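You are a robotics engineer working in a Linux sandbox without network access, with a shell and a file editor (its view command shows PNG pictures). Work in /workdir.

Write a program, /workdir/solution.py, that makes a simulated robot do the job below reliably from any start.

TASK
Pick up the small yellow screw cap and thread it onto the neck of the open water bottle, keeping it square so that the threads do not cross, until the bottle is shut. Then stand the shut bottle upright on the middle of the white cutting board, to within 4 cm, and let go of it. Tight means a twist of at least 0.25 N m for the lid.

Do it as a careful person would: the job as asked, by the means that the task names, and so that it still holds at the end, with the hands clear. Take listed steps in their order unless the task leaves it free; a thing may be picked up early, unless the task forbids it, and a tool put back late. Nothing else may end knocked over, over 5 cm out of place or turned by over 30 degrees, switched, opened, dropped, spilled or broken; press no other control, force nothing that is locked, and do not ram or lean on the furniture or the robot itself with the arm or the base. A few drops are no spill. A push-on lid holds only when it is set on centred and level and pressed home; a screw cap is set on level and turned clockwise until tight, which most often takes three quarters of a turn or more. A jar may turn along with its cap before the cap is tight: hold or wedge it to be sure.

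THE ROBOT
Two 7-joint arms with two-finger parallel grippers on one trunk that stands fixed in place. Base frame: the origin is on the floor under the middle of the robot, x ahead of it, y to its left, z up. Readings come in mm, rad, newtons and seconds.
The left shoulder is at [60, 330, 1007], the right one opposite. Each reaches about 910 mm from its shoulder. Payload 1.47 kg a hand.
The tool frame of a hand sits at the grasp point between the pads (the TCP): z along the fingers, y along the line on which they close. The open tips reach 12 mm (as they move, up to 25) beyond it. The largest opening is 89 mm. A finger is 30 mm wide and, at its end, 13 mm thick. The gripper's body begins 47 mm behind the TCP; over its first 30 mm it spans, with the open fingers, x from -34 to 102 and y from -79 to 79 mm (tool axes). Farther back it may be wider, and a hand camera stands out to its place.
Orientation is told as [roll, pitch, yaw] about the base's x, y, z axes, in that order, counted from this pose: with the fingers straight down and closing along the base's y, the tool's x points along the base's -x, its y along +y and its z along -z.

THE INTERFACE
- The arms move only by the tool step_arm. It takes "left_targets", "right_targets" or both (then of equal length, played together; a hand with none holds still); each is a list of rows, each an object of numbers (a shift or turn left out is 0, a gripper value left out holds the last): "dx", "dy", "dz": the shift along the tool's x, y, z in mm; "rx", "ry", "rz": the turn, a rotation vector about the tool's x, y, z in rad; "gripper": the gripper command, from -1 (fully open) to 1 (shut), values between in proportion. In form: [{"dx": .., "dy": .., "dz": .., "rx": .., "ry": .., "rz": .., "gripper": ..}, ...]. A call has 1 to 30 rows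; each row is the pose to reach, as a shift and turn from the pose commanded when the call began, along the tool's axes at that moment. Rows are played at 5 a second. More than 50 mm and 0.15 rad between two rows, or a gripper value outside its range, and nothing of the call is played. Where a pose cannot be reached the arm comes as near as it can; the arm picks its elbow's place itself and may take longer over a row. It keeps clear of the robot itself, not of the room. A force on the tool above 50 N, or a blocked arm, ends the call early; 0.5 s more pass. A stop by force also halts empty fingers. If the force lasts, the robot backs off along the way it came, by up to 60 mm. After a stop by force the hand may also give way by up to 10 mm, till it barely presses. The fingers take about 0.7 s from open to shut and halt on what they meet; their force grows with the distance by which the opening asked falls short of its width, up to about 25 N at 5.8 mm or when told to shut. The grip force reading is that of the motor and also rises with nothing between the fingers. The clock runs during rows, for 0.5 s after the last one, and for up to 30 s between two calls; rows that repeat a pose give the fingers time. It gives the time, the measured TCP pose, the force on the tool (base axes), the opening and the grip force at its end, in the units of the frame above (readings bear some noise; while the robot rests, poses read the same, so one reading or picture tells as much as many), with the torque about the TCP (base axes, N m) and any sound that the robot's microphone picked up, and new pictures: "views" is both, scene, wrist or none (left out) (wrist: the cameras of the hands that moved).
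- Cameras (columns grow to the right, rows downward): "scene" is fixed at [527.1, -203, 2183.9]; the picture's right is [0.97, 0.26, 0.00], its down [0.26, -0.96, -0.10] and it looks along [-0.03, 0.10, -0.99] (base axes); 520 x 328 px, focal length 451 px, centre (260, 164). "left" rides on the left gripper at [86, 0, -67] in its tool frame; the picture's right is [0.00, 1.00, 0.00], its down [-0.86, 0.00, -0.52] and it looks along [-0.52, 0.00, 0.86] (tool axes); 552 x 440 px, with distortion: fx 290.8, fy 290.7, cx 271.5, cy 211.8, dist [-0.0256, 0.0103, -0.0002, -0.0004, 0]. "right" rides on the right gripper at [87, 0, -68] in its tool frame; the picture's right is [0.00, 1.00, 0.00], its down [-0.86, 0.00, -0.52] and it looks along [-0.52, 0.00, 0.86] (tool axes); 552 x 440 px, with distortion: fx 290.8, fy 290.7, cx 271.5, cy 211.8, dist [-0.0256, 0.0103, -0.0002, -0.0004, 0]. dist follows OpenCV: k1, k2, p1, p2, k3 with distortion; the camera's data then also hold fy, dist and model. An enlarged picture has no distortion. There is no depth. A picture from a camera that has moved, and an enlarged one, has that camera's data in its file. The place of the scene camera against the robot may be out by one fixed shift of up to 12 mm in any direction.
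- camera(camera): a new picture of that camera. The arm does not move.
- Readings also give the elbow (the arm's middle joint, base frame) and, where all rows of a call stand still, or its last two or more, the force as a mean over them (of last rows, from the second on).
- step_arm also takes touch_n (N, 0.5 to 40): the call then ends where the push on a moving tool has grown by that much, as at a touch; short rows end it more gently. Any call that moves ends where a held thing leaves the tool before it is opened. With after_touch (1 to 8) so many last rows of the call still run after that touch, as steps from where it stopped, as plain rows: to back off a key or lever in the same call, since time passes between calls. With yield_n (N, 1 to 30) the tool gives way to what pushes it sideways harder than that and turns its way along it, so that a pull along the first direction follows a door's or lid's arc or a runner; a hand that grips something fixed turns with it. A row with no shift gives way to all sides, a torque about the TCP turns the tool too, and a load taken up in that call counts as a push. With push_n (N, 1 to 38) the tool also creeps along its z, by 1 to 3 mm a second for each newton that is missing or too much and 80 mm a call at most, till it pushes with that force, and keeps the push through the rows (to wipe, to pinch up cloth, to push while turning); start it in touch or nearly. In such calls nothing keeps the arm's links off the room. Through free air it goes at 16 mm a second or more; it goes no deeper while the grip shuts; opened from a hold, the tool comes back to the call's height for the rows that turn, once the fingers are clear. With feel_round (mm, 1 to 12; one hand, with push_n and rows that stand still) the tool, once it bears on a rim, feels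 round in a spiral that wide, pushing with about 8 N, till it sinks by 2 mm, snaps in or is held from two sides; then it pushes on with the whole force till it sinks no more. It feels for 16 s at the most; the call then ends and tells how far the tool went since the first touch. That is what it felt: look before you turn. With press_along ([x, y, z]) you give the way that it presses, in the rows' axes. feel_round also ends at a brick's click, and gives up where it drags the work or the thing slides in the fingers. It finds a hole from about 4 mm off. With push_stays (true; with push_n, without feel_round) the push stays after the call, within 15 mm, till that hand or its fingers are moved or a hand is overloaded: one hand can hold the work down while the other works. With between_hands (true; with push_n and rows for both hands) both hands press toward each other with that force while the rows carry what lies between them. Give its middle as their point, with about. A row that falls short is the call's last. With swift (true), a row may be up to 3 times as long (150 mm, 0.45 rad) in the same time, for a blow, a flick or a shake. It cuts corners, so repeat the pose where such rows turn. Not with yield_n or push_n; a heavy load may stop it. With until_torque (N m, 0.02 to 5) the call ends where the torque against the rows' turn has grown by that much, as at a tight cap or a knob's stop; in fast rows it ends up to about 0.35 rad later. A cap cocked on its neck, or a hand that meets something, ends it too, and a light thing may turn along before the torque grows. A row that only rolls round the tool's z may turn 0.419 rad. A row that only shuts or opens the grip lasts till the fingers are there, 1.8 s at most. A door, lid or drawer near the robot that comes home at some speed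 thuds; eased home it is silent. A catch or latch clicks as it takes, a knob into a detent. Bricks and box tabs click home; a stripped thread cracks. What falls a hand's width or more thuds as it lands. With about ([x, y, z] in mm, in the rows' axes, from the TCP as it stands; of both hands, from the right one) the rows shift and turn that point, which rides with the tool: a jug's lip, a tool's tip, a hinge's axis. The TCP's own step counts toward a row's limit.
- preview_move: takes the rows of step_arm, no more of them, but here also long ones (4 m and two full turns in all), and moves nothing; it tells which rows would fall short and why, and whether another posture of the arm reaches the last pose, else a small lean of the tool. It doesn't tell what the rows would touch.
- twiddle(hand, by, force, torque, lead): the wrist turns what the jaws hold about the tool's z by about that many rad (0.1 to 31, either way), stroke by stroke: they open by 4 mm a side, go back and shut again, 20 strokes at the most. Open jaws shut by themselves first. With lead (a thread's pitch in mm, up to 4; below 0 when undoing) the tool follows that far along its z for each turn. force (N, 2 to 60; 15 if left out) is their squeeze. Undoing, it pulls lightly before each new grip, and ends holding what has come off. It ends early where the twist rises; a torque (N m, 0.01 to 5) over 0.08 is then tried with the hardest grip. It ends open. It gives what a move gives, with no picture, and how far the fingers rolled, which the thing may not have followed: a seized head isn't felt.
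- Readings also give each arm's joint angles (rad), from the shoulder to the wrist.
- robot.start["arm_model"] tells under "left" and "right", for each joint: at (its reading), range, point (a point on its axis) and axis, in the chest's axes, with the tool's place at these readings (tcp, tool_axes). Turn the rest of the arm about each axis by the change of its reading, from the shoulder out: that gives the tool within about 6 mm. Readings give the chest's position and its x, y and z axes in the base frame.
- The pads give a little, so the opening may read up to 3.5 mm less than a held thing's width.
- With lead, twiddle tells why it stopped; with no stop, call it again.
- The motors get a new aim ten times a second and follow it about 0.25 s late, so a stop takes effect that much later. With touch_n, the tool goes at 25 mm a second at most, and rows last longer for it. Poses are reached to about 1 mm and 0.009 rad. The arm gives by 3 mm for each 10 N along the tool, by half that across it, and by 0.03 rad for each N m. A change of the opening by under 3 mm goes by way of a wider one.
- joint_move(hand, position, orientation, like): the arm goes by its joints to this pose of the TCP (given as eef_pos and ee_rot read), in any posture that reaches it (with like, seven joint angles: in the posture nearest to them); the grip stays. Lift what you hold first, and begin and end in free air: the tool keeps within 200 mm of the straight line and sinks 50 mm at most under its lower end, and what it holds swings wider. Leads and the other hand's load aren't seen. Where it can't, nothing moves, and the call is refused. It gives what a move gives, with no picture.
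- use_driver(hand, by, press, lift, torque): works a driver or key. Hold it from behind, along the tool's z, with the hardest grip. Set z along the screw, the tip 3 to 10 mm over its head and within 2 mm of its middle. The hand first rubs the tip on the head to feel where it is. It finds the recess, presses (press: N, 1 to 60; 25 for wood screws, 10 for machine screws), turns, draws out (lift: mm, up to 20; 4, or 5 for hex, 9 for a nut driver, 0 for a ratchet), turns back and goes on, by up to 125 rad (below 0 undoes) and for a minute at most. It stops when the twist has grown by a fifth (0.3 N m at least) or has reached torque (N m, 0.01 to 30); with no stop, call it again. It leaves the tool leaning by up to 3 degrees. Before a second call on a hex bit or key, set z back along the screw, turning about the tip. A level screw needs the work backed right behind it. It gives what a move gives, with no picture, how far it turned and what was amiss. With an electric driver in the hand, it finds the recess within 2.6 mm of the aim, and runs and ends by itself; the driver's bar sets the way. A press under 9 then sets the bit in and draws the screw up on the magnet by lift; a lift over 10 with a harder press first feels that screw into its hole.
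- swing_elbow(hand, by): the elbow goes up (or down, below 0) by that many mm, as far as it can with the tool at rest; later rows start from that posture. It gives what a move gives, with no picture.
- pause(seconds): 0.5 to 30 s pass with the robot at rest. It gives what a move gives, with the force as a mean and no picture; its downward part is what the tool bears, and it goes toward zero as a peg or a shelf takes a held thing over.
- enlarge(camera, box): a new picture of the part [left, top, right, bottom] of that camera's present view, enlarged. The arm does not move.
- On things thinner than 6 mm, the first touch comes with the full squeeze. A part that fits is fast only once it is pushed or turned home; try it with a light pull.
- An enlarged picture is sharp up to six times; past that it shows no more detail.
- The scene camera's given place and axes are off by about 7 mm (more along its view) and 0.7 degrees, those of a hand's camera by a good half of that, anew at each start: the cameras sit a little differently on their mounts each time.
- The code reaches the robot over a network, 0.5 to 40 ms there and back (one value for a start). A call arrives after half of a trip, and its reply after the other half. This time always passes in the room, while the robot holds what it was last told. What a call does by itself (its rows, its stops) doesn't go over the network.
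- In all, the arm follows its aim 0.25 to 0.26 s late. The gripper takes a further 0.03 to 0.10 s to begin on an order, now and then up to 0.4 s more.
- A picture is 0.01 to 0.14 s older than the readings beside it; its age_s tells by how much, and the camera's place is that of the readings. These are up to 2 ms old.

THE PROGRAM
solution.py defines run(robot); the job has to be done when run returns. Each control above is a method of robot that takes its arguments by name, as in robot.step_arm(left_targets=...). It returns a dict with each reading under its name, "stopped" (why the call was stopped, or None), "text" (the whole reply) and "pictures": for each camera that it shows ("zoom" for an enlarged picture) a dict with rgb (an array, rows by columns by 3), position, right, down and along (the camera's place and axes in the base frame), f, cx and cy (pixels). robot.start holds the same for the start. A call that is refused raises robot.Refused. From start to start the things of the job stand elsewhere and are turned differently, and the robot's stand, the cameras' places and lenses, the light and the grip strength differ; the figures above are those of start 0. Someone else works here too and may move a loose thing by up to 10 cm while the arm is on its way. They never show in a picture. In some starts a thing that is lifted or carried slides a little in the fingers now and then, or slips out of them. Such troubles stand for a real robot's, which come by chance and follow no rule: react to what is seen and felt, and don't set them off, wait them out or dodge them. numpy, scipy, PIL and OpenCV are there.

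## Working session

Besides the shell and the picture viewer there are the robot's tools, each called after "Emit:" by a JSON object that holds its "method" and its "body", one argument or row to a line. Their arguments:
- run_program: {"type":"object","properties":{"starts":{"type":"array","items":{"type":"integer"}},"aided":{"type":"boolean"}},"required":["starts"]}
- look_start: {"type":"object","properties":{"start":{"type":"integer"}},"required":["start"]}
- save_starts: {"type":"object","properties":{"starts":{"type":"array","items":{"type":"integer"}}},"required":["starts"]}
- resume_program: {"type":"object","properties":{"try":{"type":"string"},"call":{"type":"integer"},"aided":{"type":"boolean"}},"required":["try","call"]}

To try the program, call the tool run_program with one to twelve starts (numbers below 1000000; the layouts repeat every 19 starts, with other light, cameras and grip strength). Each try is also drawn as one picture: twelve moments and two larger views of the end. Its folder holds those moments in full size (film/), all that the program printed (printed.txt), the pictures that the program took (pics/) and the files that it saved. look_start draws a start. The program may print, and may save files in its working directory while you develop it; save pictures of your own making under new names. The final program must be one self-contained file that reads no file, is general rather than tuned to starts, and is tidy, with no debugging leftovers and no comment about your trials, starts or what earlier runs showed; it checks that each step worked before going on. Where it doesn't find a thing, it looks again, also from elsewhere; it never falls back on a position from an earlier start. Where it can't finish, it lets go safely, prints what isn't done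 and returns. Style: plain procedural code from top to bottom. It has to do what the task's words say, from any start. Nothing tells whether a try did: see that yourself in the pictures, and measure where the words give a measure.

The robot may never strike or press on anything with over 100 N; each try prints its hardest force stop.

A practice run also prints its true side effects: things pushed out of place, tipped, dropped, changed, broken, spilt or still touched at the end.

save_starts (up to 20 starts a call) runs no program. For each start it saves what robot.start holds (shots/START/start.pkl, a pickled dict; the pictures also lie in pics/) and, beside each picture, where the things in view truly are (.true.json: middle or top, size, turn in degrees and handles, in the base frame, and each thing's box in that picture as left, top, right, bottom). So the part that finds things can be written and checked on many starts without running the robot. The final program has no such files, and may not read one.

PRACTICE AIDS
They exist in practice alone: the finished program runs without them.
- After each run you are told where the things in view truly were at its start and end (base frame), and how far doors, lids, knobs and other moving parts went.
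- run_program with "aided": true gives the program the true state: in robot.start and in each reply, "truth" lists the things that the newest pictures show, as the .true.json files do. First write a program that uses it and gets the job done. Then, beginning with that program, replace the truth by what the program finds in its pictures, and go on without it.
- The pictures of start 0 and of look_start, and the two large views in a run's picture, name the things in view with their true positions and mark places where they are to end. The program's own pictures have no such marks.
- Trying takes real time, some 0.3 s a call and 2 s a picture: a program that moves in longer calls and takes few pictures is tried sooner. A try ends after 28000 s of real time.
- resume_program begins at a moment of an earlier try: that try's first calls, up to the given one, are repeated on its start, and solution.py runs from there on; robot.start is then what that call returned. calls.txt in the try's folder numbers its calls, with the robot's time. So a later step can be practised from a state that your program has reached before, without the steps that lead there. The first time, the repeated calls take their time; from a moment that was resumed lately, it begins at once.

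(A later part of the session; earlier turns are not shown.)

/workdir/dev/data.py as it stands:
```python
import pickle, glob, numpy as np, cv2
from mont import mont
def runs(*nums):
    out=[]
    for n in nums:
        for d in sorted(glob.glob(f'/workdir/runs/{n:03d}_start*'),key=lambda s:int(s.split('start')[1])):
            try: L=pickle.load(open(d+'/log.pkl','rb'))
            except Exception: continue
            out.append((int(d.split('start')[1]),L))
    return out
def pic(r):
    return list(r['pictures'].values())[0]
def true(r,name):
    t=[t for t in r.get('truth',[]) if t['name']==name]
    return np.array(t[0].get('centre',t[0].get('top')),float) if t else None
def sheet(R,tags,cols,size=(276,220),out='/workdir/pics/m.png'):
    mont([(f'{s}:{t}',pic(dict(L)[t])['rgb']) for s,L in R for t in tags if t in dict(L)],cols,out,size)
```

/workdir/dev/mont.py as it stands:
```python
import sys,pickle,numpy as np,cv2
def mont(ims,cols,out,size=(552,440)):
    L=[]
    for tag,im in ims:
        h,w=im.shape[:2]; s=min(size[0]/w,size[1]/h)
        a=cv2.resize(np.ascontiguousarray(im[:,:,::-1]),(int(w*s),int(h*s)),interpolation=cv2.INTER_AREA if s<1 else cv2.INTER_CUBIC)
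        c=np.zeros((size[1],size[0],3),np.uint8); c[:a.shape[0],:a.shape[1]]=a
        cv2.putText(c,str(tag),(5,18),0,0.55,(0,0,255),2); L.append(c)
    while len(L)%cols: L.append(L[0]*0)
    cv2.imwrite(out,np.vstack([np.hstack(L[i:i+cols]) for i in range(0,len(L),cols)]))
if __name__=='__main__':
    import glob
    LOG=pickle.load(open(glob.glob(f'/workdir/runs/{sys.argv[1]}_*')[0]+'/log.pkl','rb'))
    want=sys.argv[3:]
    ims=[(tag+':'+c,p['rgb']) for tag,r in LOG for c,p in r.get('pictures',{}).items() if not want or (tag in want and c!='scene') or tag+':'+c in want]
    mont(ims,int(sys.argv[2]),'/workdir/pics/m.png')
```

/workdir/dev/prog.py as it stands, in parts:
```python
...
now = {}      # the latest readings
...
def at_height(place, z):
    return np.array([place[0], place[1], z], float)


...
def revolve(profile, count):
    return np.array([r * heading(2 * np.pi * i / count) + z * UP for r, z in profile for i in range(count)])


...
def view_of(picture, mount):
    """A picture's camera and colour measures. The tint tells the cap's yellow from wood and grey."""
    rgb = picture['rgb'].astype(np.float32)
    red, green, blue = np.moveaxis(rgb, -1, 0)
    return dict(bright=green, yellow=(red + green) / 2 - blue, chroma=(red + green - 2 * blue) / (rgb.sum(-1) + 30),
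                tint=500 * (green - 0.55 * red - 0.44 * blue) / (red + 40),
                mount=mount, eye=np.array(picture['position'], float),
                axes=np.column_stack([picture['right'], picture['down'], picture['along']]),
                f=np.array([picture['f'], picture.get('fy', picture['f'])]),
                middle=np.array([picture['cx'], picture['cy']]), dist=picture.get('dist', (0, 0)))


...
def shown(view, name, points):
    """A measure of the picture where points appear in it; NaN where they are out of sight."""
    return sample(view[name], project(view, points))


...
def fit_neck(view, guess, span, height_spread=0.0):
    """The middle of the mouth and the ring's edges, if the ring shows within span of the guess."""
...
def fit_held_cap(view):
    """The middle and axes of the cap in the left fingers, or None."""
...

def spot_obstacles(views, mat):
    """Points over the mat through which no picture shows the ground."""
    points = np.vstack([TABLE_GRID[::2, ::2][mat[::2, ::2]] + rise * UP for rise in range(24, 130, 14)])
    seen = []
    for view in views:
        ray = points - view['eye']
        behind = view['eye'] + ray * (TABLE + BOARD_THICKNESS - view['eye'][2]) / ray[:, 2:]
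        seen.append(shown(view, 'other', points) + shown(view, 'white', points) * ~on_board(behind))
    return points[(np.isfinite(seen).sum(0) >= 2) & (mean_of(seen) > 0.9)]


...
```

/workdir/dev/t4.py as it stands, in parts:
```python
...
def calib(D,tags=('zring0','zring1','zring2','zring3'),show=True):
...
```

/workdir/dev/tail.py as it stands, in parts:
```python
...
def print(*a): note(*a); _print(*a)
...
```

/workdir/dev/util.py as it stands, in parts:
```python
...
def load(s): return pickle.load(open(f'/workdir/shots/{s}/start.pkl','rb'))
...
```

```bash
cd /workdir/runs; cut -c1-190 018_start0/dbg.txt | head -90; echo; cut -c1-190 018_start4/dbg.txt | head -110
```

```text
 > survey (0) t0
     [true] water bottle [ 432. -178.  846.] tilt 0
     [true] board [ 741. -221.  751.] tilt None
     [true] lid [650. 100. 748.] tilt 0
     [true] part-peeled melon [784. 155. 794.] tilt 2
 < survey True
   board [ 740. -216.  751.] bottle ([ 432. -180.  954.]) cap ([644. 100. 753.], [ 440. -180.  753.], [ 744. -384.  753.], [ 492. -376.  753.]) obst 1426
 > calibrate ([ 432. -180.  954.]) t16
     fit ring [ 428.53 -182.19  943.8 ] tilt0.0 share 0.98
     fit ring [ 434.96 -172.83  943.6 ] tilt0.0 share 0.98
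     fit ring [ 425.31 -177.69  944.56] tilt0.0 share 0.97
     fit ring [ 434.88 -183.63  943.5 ] tilt0.0 share 0.98
 < calibrate [ 431.73 -178.13  953.97]
   mount [ -5.53  -0.3  -11.45] [-0.45  0.64  0.08]
 > grasp_bottle ([ 431.73 -178.13  953.97]) t40
     fit ring [ 431.76 -178.04  953.97] tilt0.0 share 1.00
     fit ring [ 431.85 -178.04  953.97] tilt0.0 share 1.00
     [true] tool rest [791. -28. 761.] tilt 0
     fit ring [ 431.84 -178.05  953.97] tilt0.0 share 1.00
     fit ring [ 431.82 -178.1   953.97] tilt0.0 share 1.00
 < grasp_bottle True
 > fetch_cap (([644. 100. 753.], [ 440. -180.  753.], [ 744. -384.  753.], [ 492. -376.  753.])) t60
   > examine_cap ([644. 100. 753.]) t60
     < cap_patch ([650.32 100.29 753.  ], 31.10, 2.63)
   < examine_cap ([649.51  99.09 747.4 ], [0. 0. 1.])
   > pick_cap ([649.51  99.09 747.4 ], 0.35, -0.44, [ 3  0 25]) t63
     < cap_patch None
   < pick_cap False
 < fetch_cap False
 > survey (0) t84
 < survey True
   board [ 744. -216.  751.] bottle ([ 432. -176.  954.]) cap ([652. 104. 753.], [ 444. -188.  753.], [620. -64. 753.], [688. -68. 753.]) obst 1293
 > fetch_cap (([652. 104. 753.], [ 444. -188.  753.], [620. -64. 753.], [688. -68. 753.])) t97
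   > examine_cap ([652. 104. 753.]) t97
     < cap_patch ([650.11 100.26 753.  ], 31.14, 2.55)
   < examine_cap ([649.15  99.01 747.4 ], [0. 0. 1.])
   > pick_cap ([649.15  99.01 747.4 ], 0.55, -0.44, [ 3  0 25]) t103
     < cap_patch None
   < pick_cap False
 < fetch_cap False
 > survey (1) t124
 < survey True
   board [ 740. -216.  751.] bottle ([ 432. -184.  954.]) cap ([644. 100. 753.], [ 432. -176.  753.], [ 520. -388.  753.], [ 744. -384.  753.]) obst 1382
 > fetch_cap (([644. 100. 753.], [ 432. -176.  753.], [ 520. -388.  753.], [ 744. -384.  753.])) t136
   > examine_cap ([644. 100. 753.]) t136
     < cap_patch ([650.19 100.26 753.  ], 31.05, 2.62)
   < examine_cap ([649.38  99.06 747.4 ], [0. 0. 1.])
   > pick_cap ([649.38  99.06 747.4 ], 0.35, -0.44, [ 3  0 25]) t142
     < cap_patch None
   < pick_cap False
 < fetch_cap False
 > survey (2) t163
 < survey True
   board [ 744. -216.  751.] bottle ([ 432. -176.  954.]) cap ([648. 104. 753.], [ 528. -340.  753.], [672. -68. 753.], [596. -64. 753.]) obst 704
 > fetch_cap (([648. 104. 753.], [ 528. -340.  753.], [672. -68. 753.], [596. -64. 753.])) t176
   > examine_cap ([648. 104. 753.]) t176
     < cap_patch ([650.26 100.22 753.  ], 31.08, 2.62)
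   < examine_cap ([649.4   98.98 747.4 ], [0. 0. 1.])
   > pick_cap ([649.4   98.98 747.4 ], 0.75, 0.00, [ 0.  0. 20.]) t181
     < cap_patch ([651.01 101.04 747.4 ], 32.76, 2.36)
       [true] lid [651. 100. 987.] tilt 0
   < pick_cap True
 < fetch_cap True
 > seat_cap () t206
     [true] lid [542. -39. 986.] tilt 0
     [true] lid [ 431. -178.  985.] tilt 0
     fit ring [ 430.95 -178.22  953.97] tilt0.0 share 0.65
     fit cap [ 430.54 -178.15  986.08] tilt1.9 share 0.72
     fit cap [ 430.55 -177.68  986.67] tilt0.2 share 0.68
     fit ring [ 431.01 -178.23  953.97] tilt0.0 share 0.62
     [true] lid [ 431. -178.  973.] tilt 0
     fit cap [ 430.72 -178.5   973.22] tilt2.1 share 0.73
     fit cap [ 430.67 -178.01  973.8 ] tilt0.2 share 0.72
     fit ring [ 430.94 -178.36  953.97] tilt0.0 share 0.65
     [true] lid [ 432. -179.  964.] tilt 0
     fit cap [ 431.74 -179.6   964.74] tilt2.5 share 0.80
     fit cap [ 431.71 -178.92  965.51] tilt0.2 share 0.77
     fit ring [ 430.91 -178.43  953.97] tilt0.0 share 0.62
     [true] lid [ 431. -178.  953.] tilt 0
     #96 step_arm left [431.4, -178.3, 972.1] w 31.7 F [-0.2, -0.2, 0.3] stopped in row 11 (left hand): the force on the tool changed by as much as was asked; the  []
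   < lower True
 < seat_cap True
 > tighten_cap () t223
     fit cap [ 430.74 -177.98  953.69] tilt0.0 share 0.93
     fit cap [ 430.74 -177.99  953.69] tilt0.0 share 0.95
     fit cap [ 430.74 -177.98  953.69] tilt0.0 share 0.93
     fit cap [ 430.58 -178.7   956.33] tilt0.0 share 0.12
   < cap_rise -0.29
     [true] lid [ 431. -178.  950.] tilt 0
     #100 twiddle left [431.9, -177.3, 971.6] w 47.5 F [0.0, 0.2, 0.4] the twist at the wrist rose to the torque asked for ['fingers rolled: 4.573']

 > survey (0) t0
     [true] water bottle [466. 245. 848.] tilt 0
     [true] board [ 720. -169.  751.] tilt None
     [true] lid [600. 150. 748.] tilt 0
     [true] part-peeled melon [734. 205. 794.] tilt 2
 < survey True
   board [ 720. -168.  751.] bottle ([468. 240. 954.]) cap ([596. 152. 753.], [ 708. -332.  753.], [ 468. -332.  753.]) obst 2083
 > calibrate ([468. 240. 954.]) t15
     fit ring [462.99 246.   951.03] tilt0.0 share 1.00
     [true] tool rest [741.  22. 761.] tilt 0
     fit ring [468.48 243.87 950.84] tilt0.0 share 0.98
     fit ring [465.51 248.42 950.49] tilt0.0 share 1.00
     fit ring [463.71 243.88 951.33] tilt0.0 share 1.00
 < calibrate [465.96 245.28 954.03]
   mount [ 2.57  1.14 -3.65] [ 0.42 -0.15 -0.29]
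 > grasp_bottle ([465.96 245.28 954.03]) t38
     fit ring [466.04 245.2  954.03] tilt0.0 share 1.00
     fit ring [466.04 245.25 954.03] tilt0.0 share 1.00
     fit ring [466.03 245.22 954.03] tilt0.0 share 1.00
     fit ring [466.04 245.22 954.03] tilt0.0 share 1.00
 < grasp_bottle True
 > fetch_cap (([596. 152. 753.], [ 708. -332.  753.], [ 468. -332.  753.])) t60
   > examine_cap ([596. 152. 753.]) t60
     < cap_patch ([601.27 149.2  753.  ], 30.53, -2.27)
   < examine_cap ([600.11 150.06 747.4 ], [0. 0. 1.])
   > make_room ([600.11 150.06 747.4 ], <function fetch_cap.<locals>.plain_grip ) t64
     > carry_bottle ([452. 148. 741.], arr(1631, 3)) t77
         [true] water bottle [465. 246. 873.] tilt 0
         [true] water bottle [453. 151. 873.] tilt 1
         [true] water bottle [453. 151. 870.] tilt 1
         [true] water bottle [454. 150. 850.] tilt 1
         #38 step_arm right [453.0, 148.0, 837.0] w 58.8 F [-0.1, 0.1, -3.9] stopped in row 3 (right hand): the force on the tool changed by as much as was asked; the  []
       < lower True
     < carry_bottle True
   < make_room True
   > pick_cap ([600.11 150.06 747.4 ], 1.35, 0.00, [ 0.  0. 20.]) t86
     < cap_patch ([600.29 149.94 747.4 ], 31.23, 2.85)
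       [true] lid [600. 150. 988.] tilt 2
   < pick_cap True
 < fetch_cap True
 > seat_cap () t106
     [true] lid [527. 149. 988.] tilt 2
     [true] lid [454. 148. 990.] tilt 2
     fit ring [452.37 150.27 954.  ] tilt0.0 share 0.64
     fit cap [453.89 146.06 986.81] tilt1.8 share 0.62
     fit cap [453.93 146.54 987.4 ] tilt0.1 share 0.63
     fit ring [452.27 150.19 954.  ] tilt0.0 share 0.64
     [true] lid [452. 152. 976.] tilt 2
     fit cap [451.95 150.75 972.95] tilt1.3 share 0.72
     fit cap [451.97 151.18 973.44] tilt0.1 share 0.73
     fit ring [452.51 150.19 954.  ] tilt0.0 share 0.55
     fit cap [452.06 150.6  972.99] tilt1.5 share 0.70
     fit cap [452.07 151.12 973.58] tilt0.1 share 0.72
     fit ring [452.51 150.21 954.  ] tilt0.0 share 0.53
     [true] lid [452. 151. 962.] tilt 2
     #54 step_arm left [452.2, 151.7, 978.2] w 31.2 F [0.2, 0.3, 0.3] stopped in row 13 (left hand): the force on the tool changed by as much as was asked; the  []
   < lower True
     [true] lid [452. 152. 976.] tilt 2
     fit cap [451.86 150.33 972.65] tilt1.8 share 0.73
     fit cap [451.88 150.95 973.35] tilt0.1 share 0.72
     fit ring [452.47 150.19 954.  ] tilt0.0 share 0.53
     fit cap [451.96 150.43 972.61] tilt1.6 share 0.73
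     fit cap [451.99 150.95 973.21] tilt0.1 share 0.73
     fit ring [452.56 150.15 954.  ] tilt0.0 share 0.55
     fit cap [451.95 150.61 972.79] tilt1.2 share 0.73
     fit cap [451.97 150.98 973.22] tilt0.1 share 0.73
     fit ring [452.59 150.14 954.  ] tilt0.0 share 0.55
     [true] lid [452. 152. 962.] tilt 2
     #59 step_arm left [452.4, 152.0, 978.1] w 31.2 F [0.1, -1.6, 1.1] stopped in row 12 (left hand): the force on the tool changed by as much as was asked; the  []
   < lower True
     [true] lid [452. 152. 976.] tilt 2
     fit cap [452.34 150.61 973.41] tilt1.5 share 0.70
     fit cap [452.36 151.08 973.95] tilt0.1 share 0.75
     fit ring [452.53 150.16 954.  ] tilt0.0 share 0.55
     fit cap [452.46 150.78 973.26] tilt1.2 share 0.70
     fit cap [452.47 151.2  973.74] tilt0.1 share 0.73
     fit ring [452.58 150.22 954.  ] tilt0.0 share 0.55
     fit cap [452.33 150.88 973.35] tilt1.0 share 0.72
     fit cap [452.35 151.22 973.74] tilt0.1 share 0.75
     fit ring [452.52 150.2  954.  ] tilt0.0 share 0.55
     [true] lid [452. 151. 962.] tilt 2
     #64 step_arm left [452.2, 151.8, 978.1] w 31.2 F [0.5, 0.3, 0.8] stopped in row 13 (left hand): the force on the tool changed by as much as was asked; the  []
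   < lower True
     [true] lid [452. 152. 976.] tilt 2
     fit cap [452.34 150.74 973.2 ] tilt1.1 share 0.68
     fit cap [452.36 151.09 973.6 ] tilt0.1 share 0.73
     fit ring [452.52 150.26 954.  ] tilt0.0 share 0.59
     fit cap [452.36 150.59 973.08] tilt1.5 share 0.70
     fit cap [452.39 151.08 973.62] tilt0.1 share 0.73
     fit ring [452.54 150.23 954.  ] tilt0.0 share 0.61
     [true] lid [452. 151. 967.] tilt 2
     fit cap [451.9  149.86 964.12] tilt2.1 share 0.73
     fit cap [451.87 150.56 964.94] tilt0.1 share 0.68
     fit ring [452.42 149.99 954.  ] tilt0.0 share 0.56
     [true] lid [452. 150. 955.] tilt 0
     #70 step_arm left [452.5, 150.6, 971.1] w 31.2 F [-0.4, 0.6, -0.3] stopped in row 11 (left hand): the force on the tool changed by as much as was asked; the  []
   < lower True
 < seat_cap True
 > tighten_cap () t139
   < cap_rise None
 < tighten_cap False
 > fetch_cap (()) t140
 < fetch_cap False
 > survey (1) t140
 < survey True
   board [ 720. -168.  751.] bottle ([452. 152. 954.]) cap ([ 492. -332.  753.], [ 700. -336.  753.]) obst 2722
 > fetch_cap (([ 492. -332.  753.], [ 700. -336.  753.])) t161
   > examine_cap ([ 492. -332.  753.]) t161
       #83 SHORT left [ 413.34 -211.45 1005.  ] [ 472.1  -72.  1041.2] q [ 3.06 -0.76 -1.75  1.34 -0.75  1.62  0.26]
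     < cap_patch None
```

```bash
cd /workdir/dev; cat > show.py <<'E'
import sys,pickle,glob,numpy as np,cv2
from mont import mont
def log(run,start): return pickle.load(open(f'/workdir/runs/{int(run):03d}_start{start}/log.pkl','rb'))
def pic(r): return list(r['pictures'].values())[0]
def true(r,name):
    t=[t for t in r.get('truth',[]) if t['name']==name]
    return np.array(t[0].get('centre',t[0].get('top')),float) if t else None
def pics(L,by): return [(t,r) for t,r in L if t!='known' and any(b in r['by'] for b in by.split(','))]
if __name__=='__main__':
    run,starts,by=sys.argv[1:4]; sl=slice(*[int(x) if x else None for x in (sys.argv[4] if len(sys.argv)>4 else ':').split(':')])
    ims=[(f'{s} {t[6:]} {r["by"][-2][:9]}',pic(r)['rgb']) for s in starts.split(',') for t,r in pics(log(run,s),by)[sl]]
    cols=int(sys.argv[5]) if len(sys.argv)>5 else 5
    mont(ims,cols,'/workdir/pics/m.png',(1800//cols,1440//cols))
E
python show.py 18 0,2,4 seat_cap,tighten_cap :6 6; cp ../pics/m.png ../pics/m1.png
cat > o3.py <<'E'
from show import *
import matplotlib; matplotlib.use('Agg'); import matplotlib.pyplot as plt
run=sys.argv[1]; S=sys.argv[2].split(','); fig,ax=plt.subplots(2,len(S),figsize=(6*len(S),9),squeeze=False)
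for i,s in enumerate(S):
    K=[r for t,r in log(run,s) if t=='known']
    for j,k in enumerate((K[0],K[min(1,len(K)-1)])):
        o=k['obstacles']; o=o[np.argsort(o[:,2])]; a=ax[j,i]; a.imshow(k['room'].T,origin='lower',extent=(200,1000,-620,560),cmap='gray'); a.scatter(o[:,0],o[:,1],c=o[:,2],s=8,vmin=760,vmax=870,cmap='jet'); a.set_title(s); a.set_ylim(-300,560); a.set_xlim(250,1000)
plt.tight_layout(); plt.savefig('/workdir/pics/m.png',dpi=80)
E
python o3.py 18 0,2,4
```

```text
Traceback (most recent call last):
  File "/workdir/dev/o3.py", line 2, in <module>
    import matplotlib; matplotlib.use('Agg'); import matplotlib.pyplot as plt
    ^^^^^^^^^^^^^^^^^
ModuleNotFoundError: No module named 'matplotlib'
```

View /workdir/pics/m1.png

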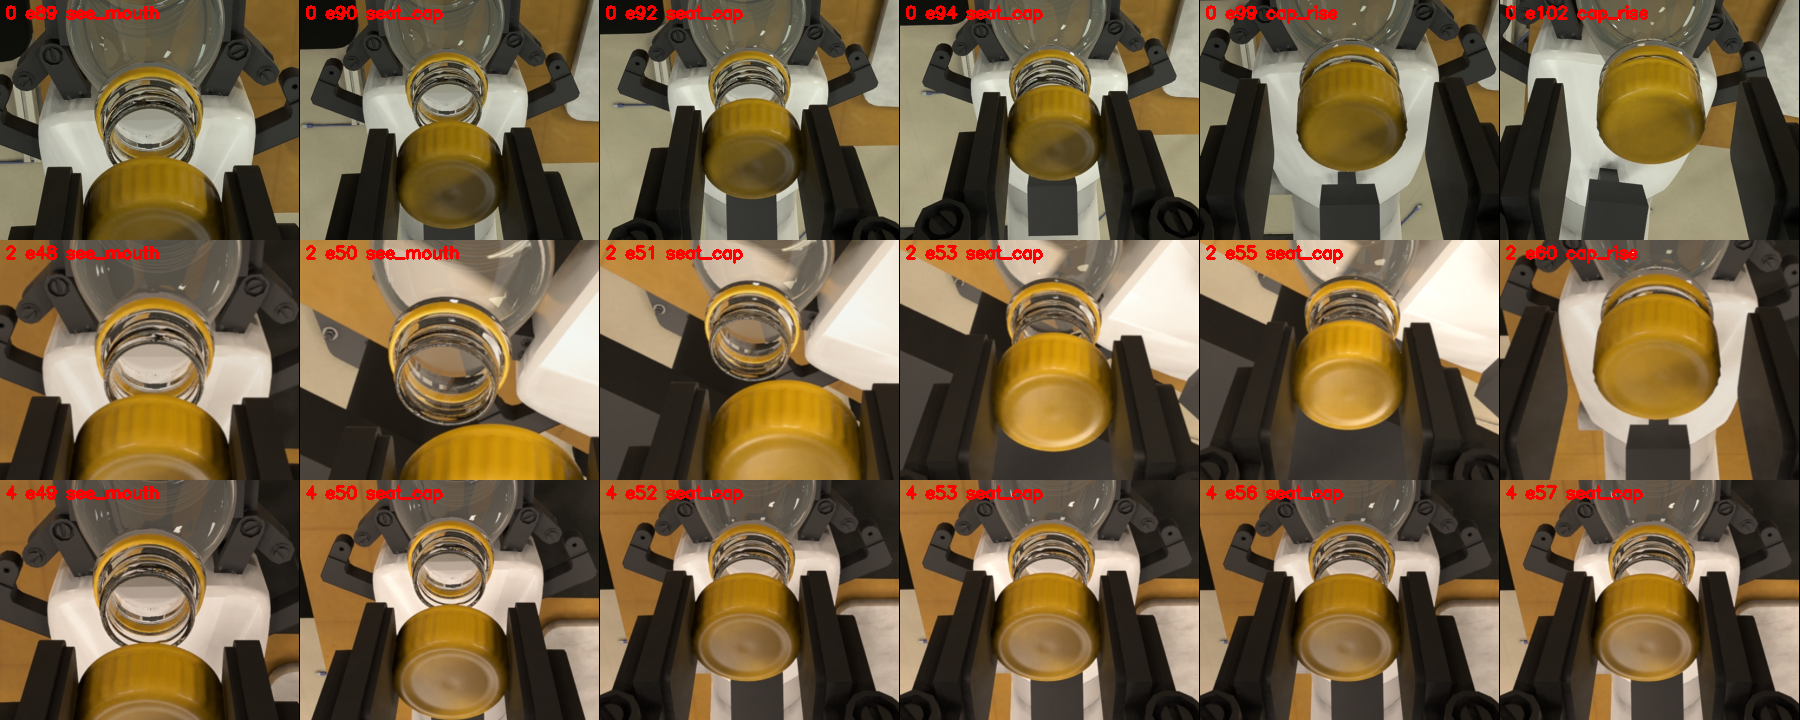

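View /workdir/pics/m.png

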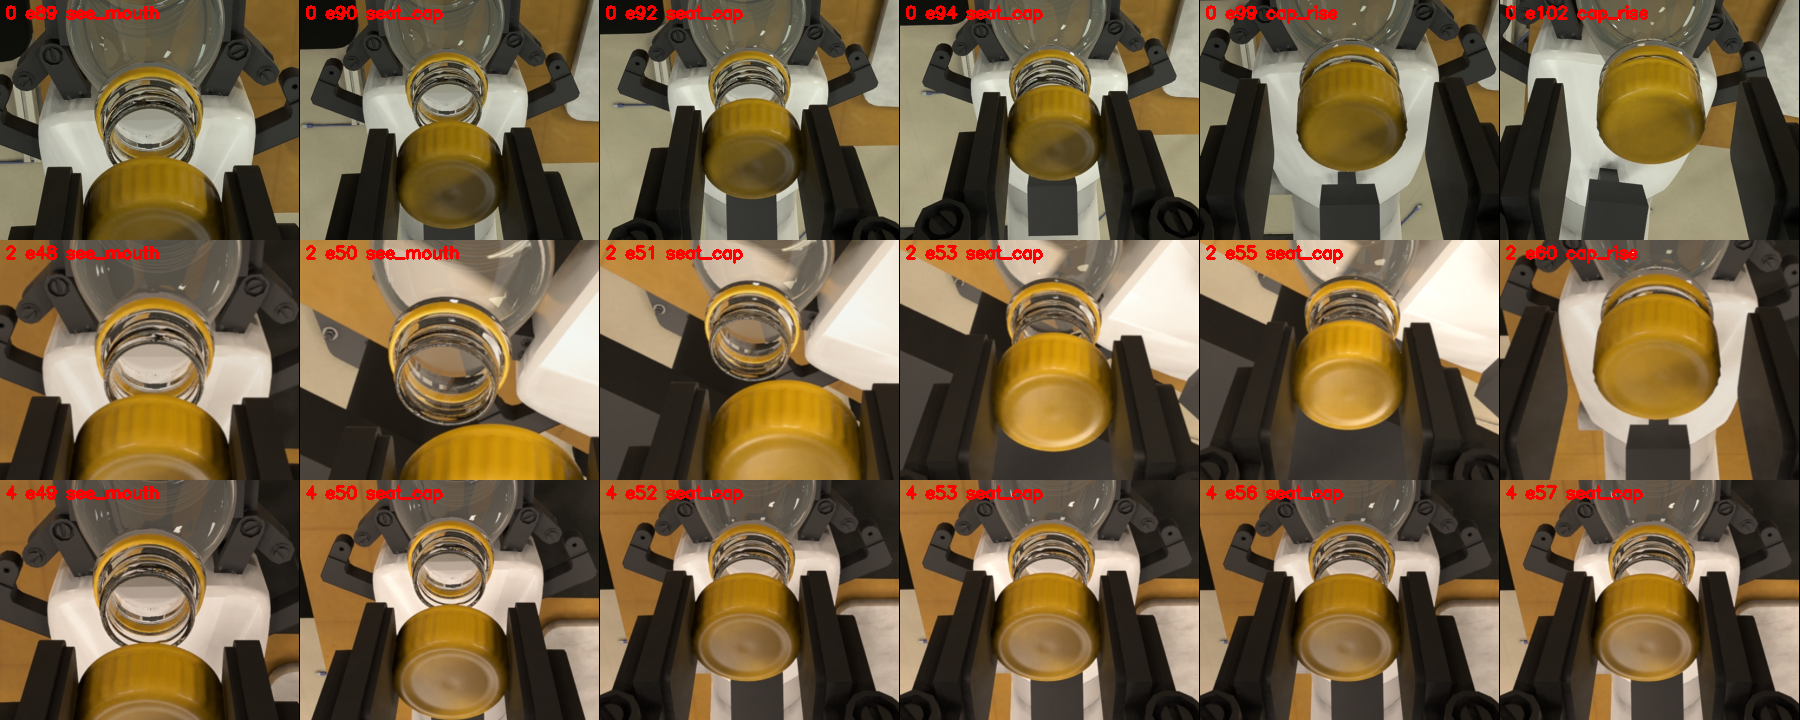

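```bash
cd /workdir/dev; cat > o3.py <<'E'
from show import *
run=sys.argv[1]; S=sys.argv[2].split(','); ims=[]
for j in (0,1):
  for s in S:
    K=[r for t,r in log(run,s) if t=='known']; k=K[min(j,len(K)-1)]
    o=k['obstacles']; o=o[np.argsort(o[:,2])]
    im=np.dstack([np.clip(k['room']*1.5+(k['room']>0)*50,0,160).astype(np.uint8)]*3); im=cv2.resize(im,None,fx=2,fy=2,interpolation=0)
    for p in o:
        c=cv2.applyColorMap(np.uint8([[(p[2]-760)*2.2]]),cv2.COLORMAP_JET)[0,0][::-1]
        cv2.circle(im,(int((p[1]+620)/2),int((p[0]-200)/2)),2,tuple(int(x) for x in c),-1)
    ims.append((s,im))
mont(ims,len(S),'/workdir/pics/m.png',(590,400))
E
python o3.py 18 0,2,4
cat > o4.py <<'E'
from data import *
import prog as M, t4
from prog import *
np.set_printoptions(precision=1,suppress=True,linewidth=200)
fo=M.fit_outline; SH=[]
def spy(*a):
    r=fo(*a); SH.append(round(float(r[2]),2)); return r
M.fit_outline=spy
for s,L in runs(15,16):
    D=dict(L)
    if 'zover' not in D: continue
    mount=t4.calib(D)[0]; r=D['zover']; now.update(r['readings']); v=view_of(pic(r),mount); SH.clear()
    b=true(r,'water bottle'); h=fit_held_cap(v); m=fit_neck(v,at_height(b,954),8)[0]
    print(s,SH,h[0]-true(r,'lid'),None if m is None else m-b-[0,0,106.5], [ (t,np.nanmedian(shown(view_of(pic(D[t]),mount), 'tint', at_height(b,954) + revolve([(4, 6), (8, 6)], 12))).round(),np.nanmedian(shown(view_of(pic(D[t]),mount), 'chroma', at_height(b,954) + revolve([(4, 6), (8, 6)], 12))).round(2)) for t in ('zloose','zring5') if t in D])
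E
python o4.py | sed 's/np.float32//g'
```

```text
0 [0.85, 0.83, 0.97] [-0.8 -0.1  0.6] [-0.9  0.4  1.5] [('zloose', (49.0), (0.57))]
1 [0.85, 0.85, 0.94] [-0.4  0.1  0.5] [-0.2  0.2  1.5] [('zloose', (43.0), (0.64))]
2 [0.65, 0.7, 0.83] [ 0.3  0.2 -1.8] [-0.3  0.2 -1.5] [('zloose', (53.0), (0.55)), ('zring5', (6.0), (0.21))]
13 [0.73, 0.68, 0.94] [0.9 0.3 1.3] [0.2 0.1 0.5] [('zloose', (22.0), (0.54))]
5 [0.67, 0.7, 0.88] [-0.3 -0.1 -1.7] [-0.9 -0.4 -1.5] [('zloose', (49.0), (0.64)), ('zring5', (13.0), (0.25))]
6 [0.67, 0.67, 0.91] [ 0.  -0.  -0.6] [-0.5 -0.  -1.5] [('zloose', (58.0), (0.62)), ('zring5', (14.0), (0.18))]
7 [0.8, 0.78, 0.89] [ 0.8 -0.6 -1.2] [ 0.1 -0.7 -1.5] [('zloose', (41.0), (0.65))]
8 [0.72, 0.75, 0.91] [-1.5 -0.2 -1.7] [-1.4  0.4 -1.5] [('zloose', (39.0), (0.65)), ('zring5', (7.0), (0.37))]
9 [0.68, 0.72, 0.95] [0.  0.1 1.3] [-1.1 -0.   0.5] [('zloose', (40.0), (0.63))]
11 [0.78, 0.75, 0.94] [-0.2  1.1 -1.9] [-0.5  0.8 -0.5] [('zloose', (51.0), (0.64))]
12 [0.75, 0.68, 0.89] [-1.1  0.1 -1.7] [-0.8  1.3 -1.5] [('zloose', (50.0), (0.63)), ('zring5', (11.0), (0.23))]
14 [0.75, 0.77, 0.91] [-0.3 -0.3 -1.6] [-1.5  0.2 -1.5] [('zloose', (38.0), (0.67))]
15 [0.78, 0.75, 0.91] [ 0.2  0.2 -2.3] [-0.4  2.1 -1.5] [('zloose', (39.0), (0.65)), ('zring5', (3.0), (0.3))]
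```

View /workdir/pics/m.png

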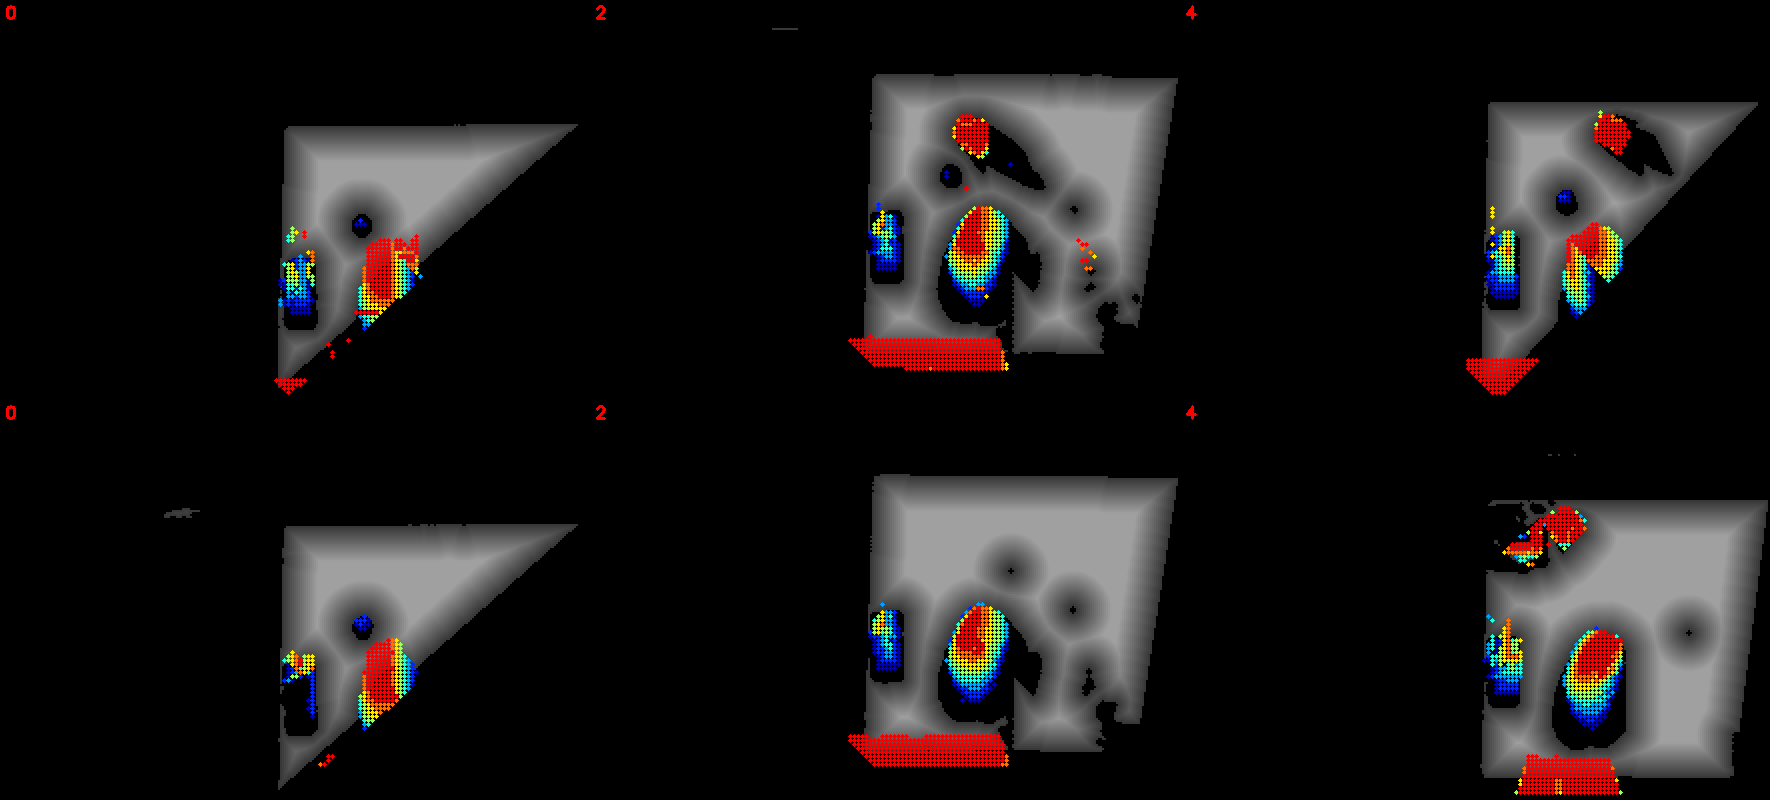

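```bash
cd /workdir/dev; python - <<'E'
from show import *
np.set_printoptions(precision=1,suppress=True,linewidth=200)
for s in (4,0):
  for t,r in log(18,s)[:30]:
    if t!='known' and r['by'][-2]!='seat_cap': d=r['readings']; print(s,t,r['by'][-2][:6],np.array(d['left_eef_pos']),np.array(d['left_joint angles']),np.array(d['left_elbow']), np.array(d['right_joint angles']) if 'camera' in t else '')
E
python show.py 18 0,2 survey -4: 4
```

```text
4 camera2 survey [ 328.2  213.5 1174.9] [ 1.1 -0.6 -0.4  1.9 -0.2  1.8 -2.5] [  14.2  452.1 1274.8] [ 1.  -0.4 -0.4  1.8 -0.1  1.7 -2.6]
4 camera5 survey [ 379.   188.9 1179.4] [ 1.1 -0.4 -0.5  1.8 -0.2  1.7 -2.5] [  44.5  407.8 1294.9] [-0.4  0.3 -0.4  1.7  1.2  2.3 -2.2]
4 camera7 survey [ 398.8  -20.3 1171.4] [ 1.1  0.1 -0.4  1.3  0.   1.7 -2.4] [ 111.2  263.9 1292. ] [-0.4  0.3 -0.4  1.7  1.2  2.3 -2.2]
4 camera10 survey [ 541.7  170.3 1169.1] [ 0.9  0.2 -0.8  1.2  0.2  1.7  0.6] [ 153.2  263.6 1279.8] [-0.4  0.3 -0.4  1.7  1.2  2.3 -2.2]
4 enlarge12 calibr [ 466.   239.1 1101.3] [ 1.1 -0.3 -0.8  1.9 -0.2  1.5  0.8] [  68.2  391.7 1298.9] 
4 enlarge15 calibr [ 463.6  246.5 1004.5] [ 1.7 -0.8 -1.1  2.1 -0.7  1.4 -2. ] [ 128.8  511.9 1234.2] 
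4 enlarge17 calibr [ 468.9  243.8 1005.7] [ 1.3 -0.4 -1.   2.1 -0.3  1.2 -0.2] [  79.2  414.7 1290.4] 
4 enlarge19 calibr [ 465.5  248.4 1005. ] [ 0.9 -0.3 -0.6  2.2 -0.2  1.2  1.8] [  61.7  378.4 1300.6] 
4 enlarge22 see_mo [ 465.6  248.5 1005.1] [ 0.9 -0.3 -0.6  2.2 -0.2  1.2  1.8] [  61.7  378.4 1300.6] 
4 enlarge24 see_mo [ 465.6  248.5 1005.1] [ 0.9 -0.3 -0.6  2.2 -0.2  1.2  1.8] [  61.7  378.4 1300.6] 
4 enlarge26 see_mo [ 465.6  248.5 1005.1] [ 0.9 -0.3 -0.6  2.2 -0.2  1.2  1.8] [  62.   377.5 1301.8] 
4 enlarge28 see_mo [ 465.6  248.5 1005.1] [ 0.9 -0.3 -0.6  2.2 -0.2  1.2  1.8] [  62.   377.5 1301.8] 
4 enlarge32 examin [ 596.3  150.9 1005.1] [ 0.8  0.4 -0.6  1.5  0.2  1.3 -0.4] [ 181.   244.5 1265.3] 
4 enlarge42 pick_c [597.4 150.7 801.5] [ 0.8  0.6 -0.5  1.8  0.4  0.8 -1.7] [ 223.7  204.3 1223.4] 
4 enlarge49 see_mo [ 453.9  148.1 1005.5] [ 1.2 -0.2 -0.7  2.1 -0.1  1.2  2.1] [  86.6  357.8 1303.6] 
4 enlarge73 cap_ri [452.3 150.3 973.8] [ 1.1 -0.2 -0.7  2.2 -0.1  1.1  2.1] [  83.6  349.2 1302.6] 
4 camera77 survey [ 449.3  279.8 1140.6] [ 1.9 -0.9 -0.9  1.7 -0.8  2.  -2.3] [ 168.1  529.1 1202.3] [ 0.3  0.7  0.2  2.   2.   1.3 -2.9]
0 camera2 survey [ 388.8   47.1 1063.9] [ 0.6 -0.2  0.1  1.9  0.   1.4 -2.4] [  64.1  318.1 1304.4] [ 1.  -0.4 -0.4  1.8 -0.2  1.7 -2.6]
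0 camera5 survey [ 381.1  189.7 1180.5] [ 0.5 -0.4 -0.1  1.8 -0.   1.7 -2.7] [  18.2  361.7 1301.1] [-0.4  0.3 -0.4  1.7  1.2  2.3 -2.2]
0 camera7 survey [ 399.2  -19.  1169.7] [ 0.7  0.1  0.1  1.3 -0.   1.7 -2.3] [ 119.3  275.2 1292.6] [-0.4  0.3 -0.4  1.7  1.2  2.3 -2.2]
0 camera10 survey [ 540.5  170.2 1169.9] [ 0.5  0.2 -0.2  1.2  0.   1.7  0.7] [ 158.5  289.3 1283.8] [-0.4  0.3 -0.4  1.7  1.2  2.3 -2.2]
0 enlarge12 calibr [ 409.9 -151.7 1099.9] [ 0.9  0.5 -0.   1.   0.   1.7  1.3] [ 165.9  179.7 1239.6] 
0 enlarge15 calibr [ 428.9 -182.1 1004.7] [ 0.7  0.6  0.5  1.1 -0.3  1.5 -1.7] [ 211.5  183.5 1215.4] 
0 enlarge17 calibr [ 434.8 -172.3 1004.4] [ 0.8  0.6  0.1  1.2 -0.1  1.4  0.3] [ 187.8  175.4 1226. ] 
0 enlarge19 calibr [ 426.1 -177.9 1004.8] [ 1.1  0.6 -0.2  1.2  0.1  1.4  2.4] [ 167.5  160.4 1228.3] 
0 enlarge22 see_mo [ 426.1 -177.8 1004.8] [ 1.1  0.6 -0.2  1.2  0.1  1.4  2.4] [ 167.5  160.4 1228.3] 
0 enlarge24 see_mo [ 426.2 -177.8 1004.8] [ 1.1  0.6 -0.2  1.2  0.1  1.4  2.4] [ 167.5  160.4 1228.3] 
0 enlarge26 see_mo [ 426.2 -177.9 1004.8] [ 1.1  0.6 -0.2  1.2  0.1  1.4  2.4] [ 167.5  160.4 1228.3] 
0 enlarge28 see_mo [ 426.2 -177.8 1004.8] [ 1.1  0.6 -0.2  1.2  0.1  1.4  2.4] [ 167.5  160.4 1228.3] 
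0 enlarge32 examin [ 645.   100.  1005.5] [ 0.5  0.6 -0.2  1.1  0.1  1.4  1.2] [ 244.8  240.3 1222.7] 
0 enlarge37 pick_c [642.1  96.  806.3] [ 0.3  0.6  0.1  1.8 -0.8  0.5 -1.7] [ 249.9  261.4 1221.5] 
0 camera40 survey [ 379.7  190.1 1180. ] [ 0.2 -0.4  0.2  1.8  0.1  1.7 -2.8] [   1.3  331.6 1298. ] [-0.1  0.6 -0.1  2.3  1.4  1.7 -2.9]
0 camera42 survey [ 398.6  -20.5 1169.6] [ 0.4  0.1  0.5  1.3 -0.1  1.7 -2.3] [ 126.6  278.4 1291. ] [-0.1  0.6 -0.1  2.3  1.4  1.7 -2.9]
0 camera45 survey [ 540.   170.1 1169.8] [ 0.2  0.2  0.1  1.2 -0.   1.7  0.7] [ 162.1  301.3 1287.6] [-0.1  0.6 -0.1  2.3  1.4  1.7 -2.9]
0 enlarge47 examin [ 652.5  104.2 1004.5] [ 0.3  0.6  0.   1.1 -0.   1.4  1.3] [ 254.   260.6 1220.2] 
0 enlarge52 pick_c [643.1  95.5 806.2] [ 0.1  0.7  0.4  1.7 -0.9  0.8 -1.5] [ 268.8  279.1 1212. ] 
0 camera55 survey [ 450.7  279.8 1141.2] [-0.1 -0.3  0.2  1.8  0.1  1.6 -3.1] [  35.6  315.1 1301.1] [-0.1  0.6 -0.1  2.3  1.4  1.7 -2.9]
0 camera57 survey [ 469.9   69.1 1130.4] [ 0.1  0.1  0.5  1.5 -0.   1.6 -2.5] [ 123.1  297.7 1298.3] [-0.1  0.6 -0.1  2.3  1.4  1.7 -2.9]
0 camera60 survey [ 609.4  260.4 1129.7] [ 0.1  0.3  0.1  1.1 -0.   1.7  0.5] [ 204.4  316.3 1266. ] [-0.1  0.6 -0.1  2.3  1.4  1.7 -2.9]
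0 enlarge62 examin [ 644.5  100.7 1005.2] [ 0.3  0.6  0.1  1.1 -0.   1.4  1.3] [ 248.3  259.7 1223.5] 
0 enlarge67 pick_c [641.3  95.9 805.9] [ 0.1  0.6  0.4  1.8 -1.   0.7 -1.6] [ 270.7  295.2 1214.4] 
0 camera70 survey [ 350.8  120.1 1159.7] [-0.1 -0.4  0.5  1.8  0.2  1.7 -2.7] [ -17.3  296.1 1290. ] [-0.1  0.6 -0.1  2.3  1.4  1.7 -2.9]
0 camera72 survey [ 370.1  -89.3 1151.1] [ 0.2  0.3  1.   1.2 -0.3  1.7 -2. ] [ 170.8  261.1 1275.8] [-0.1  0.6 -0.1  2.3  1.4  1.7 -2.9]
0 camera75 survey [ 510.5  100.3 1150.2] [ 0.1  0.2  0.4  1.3 -0.1  1.7  0.9] [ 153.8  299.6 1289.2] [-0.1  0.6 -0.1  2.3  1.4  1.7 -2.9]
```

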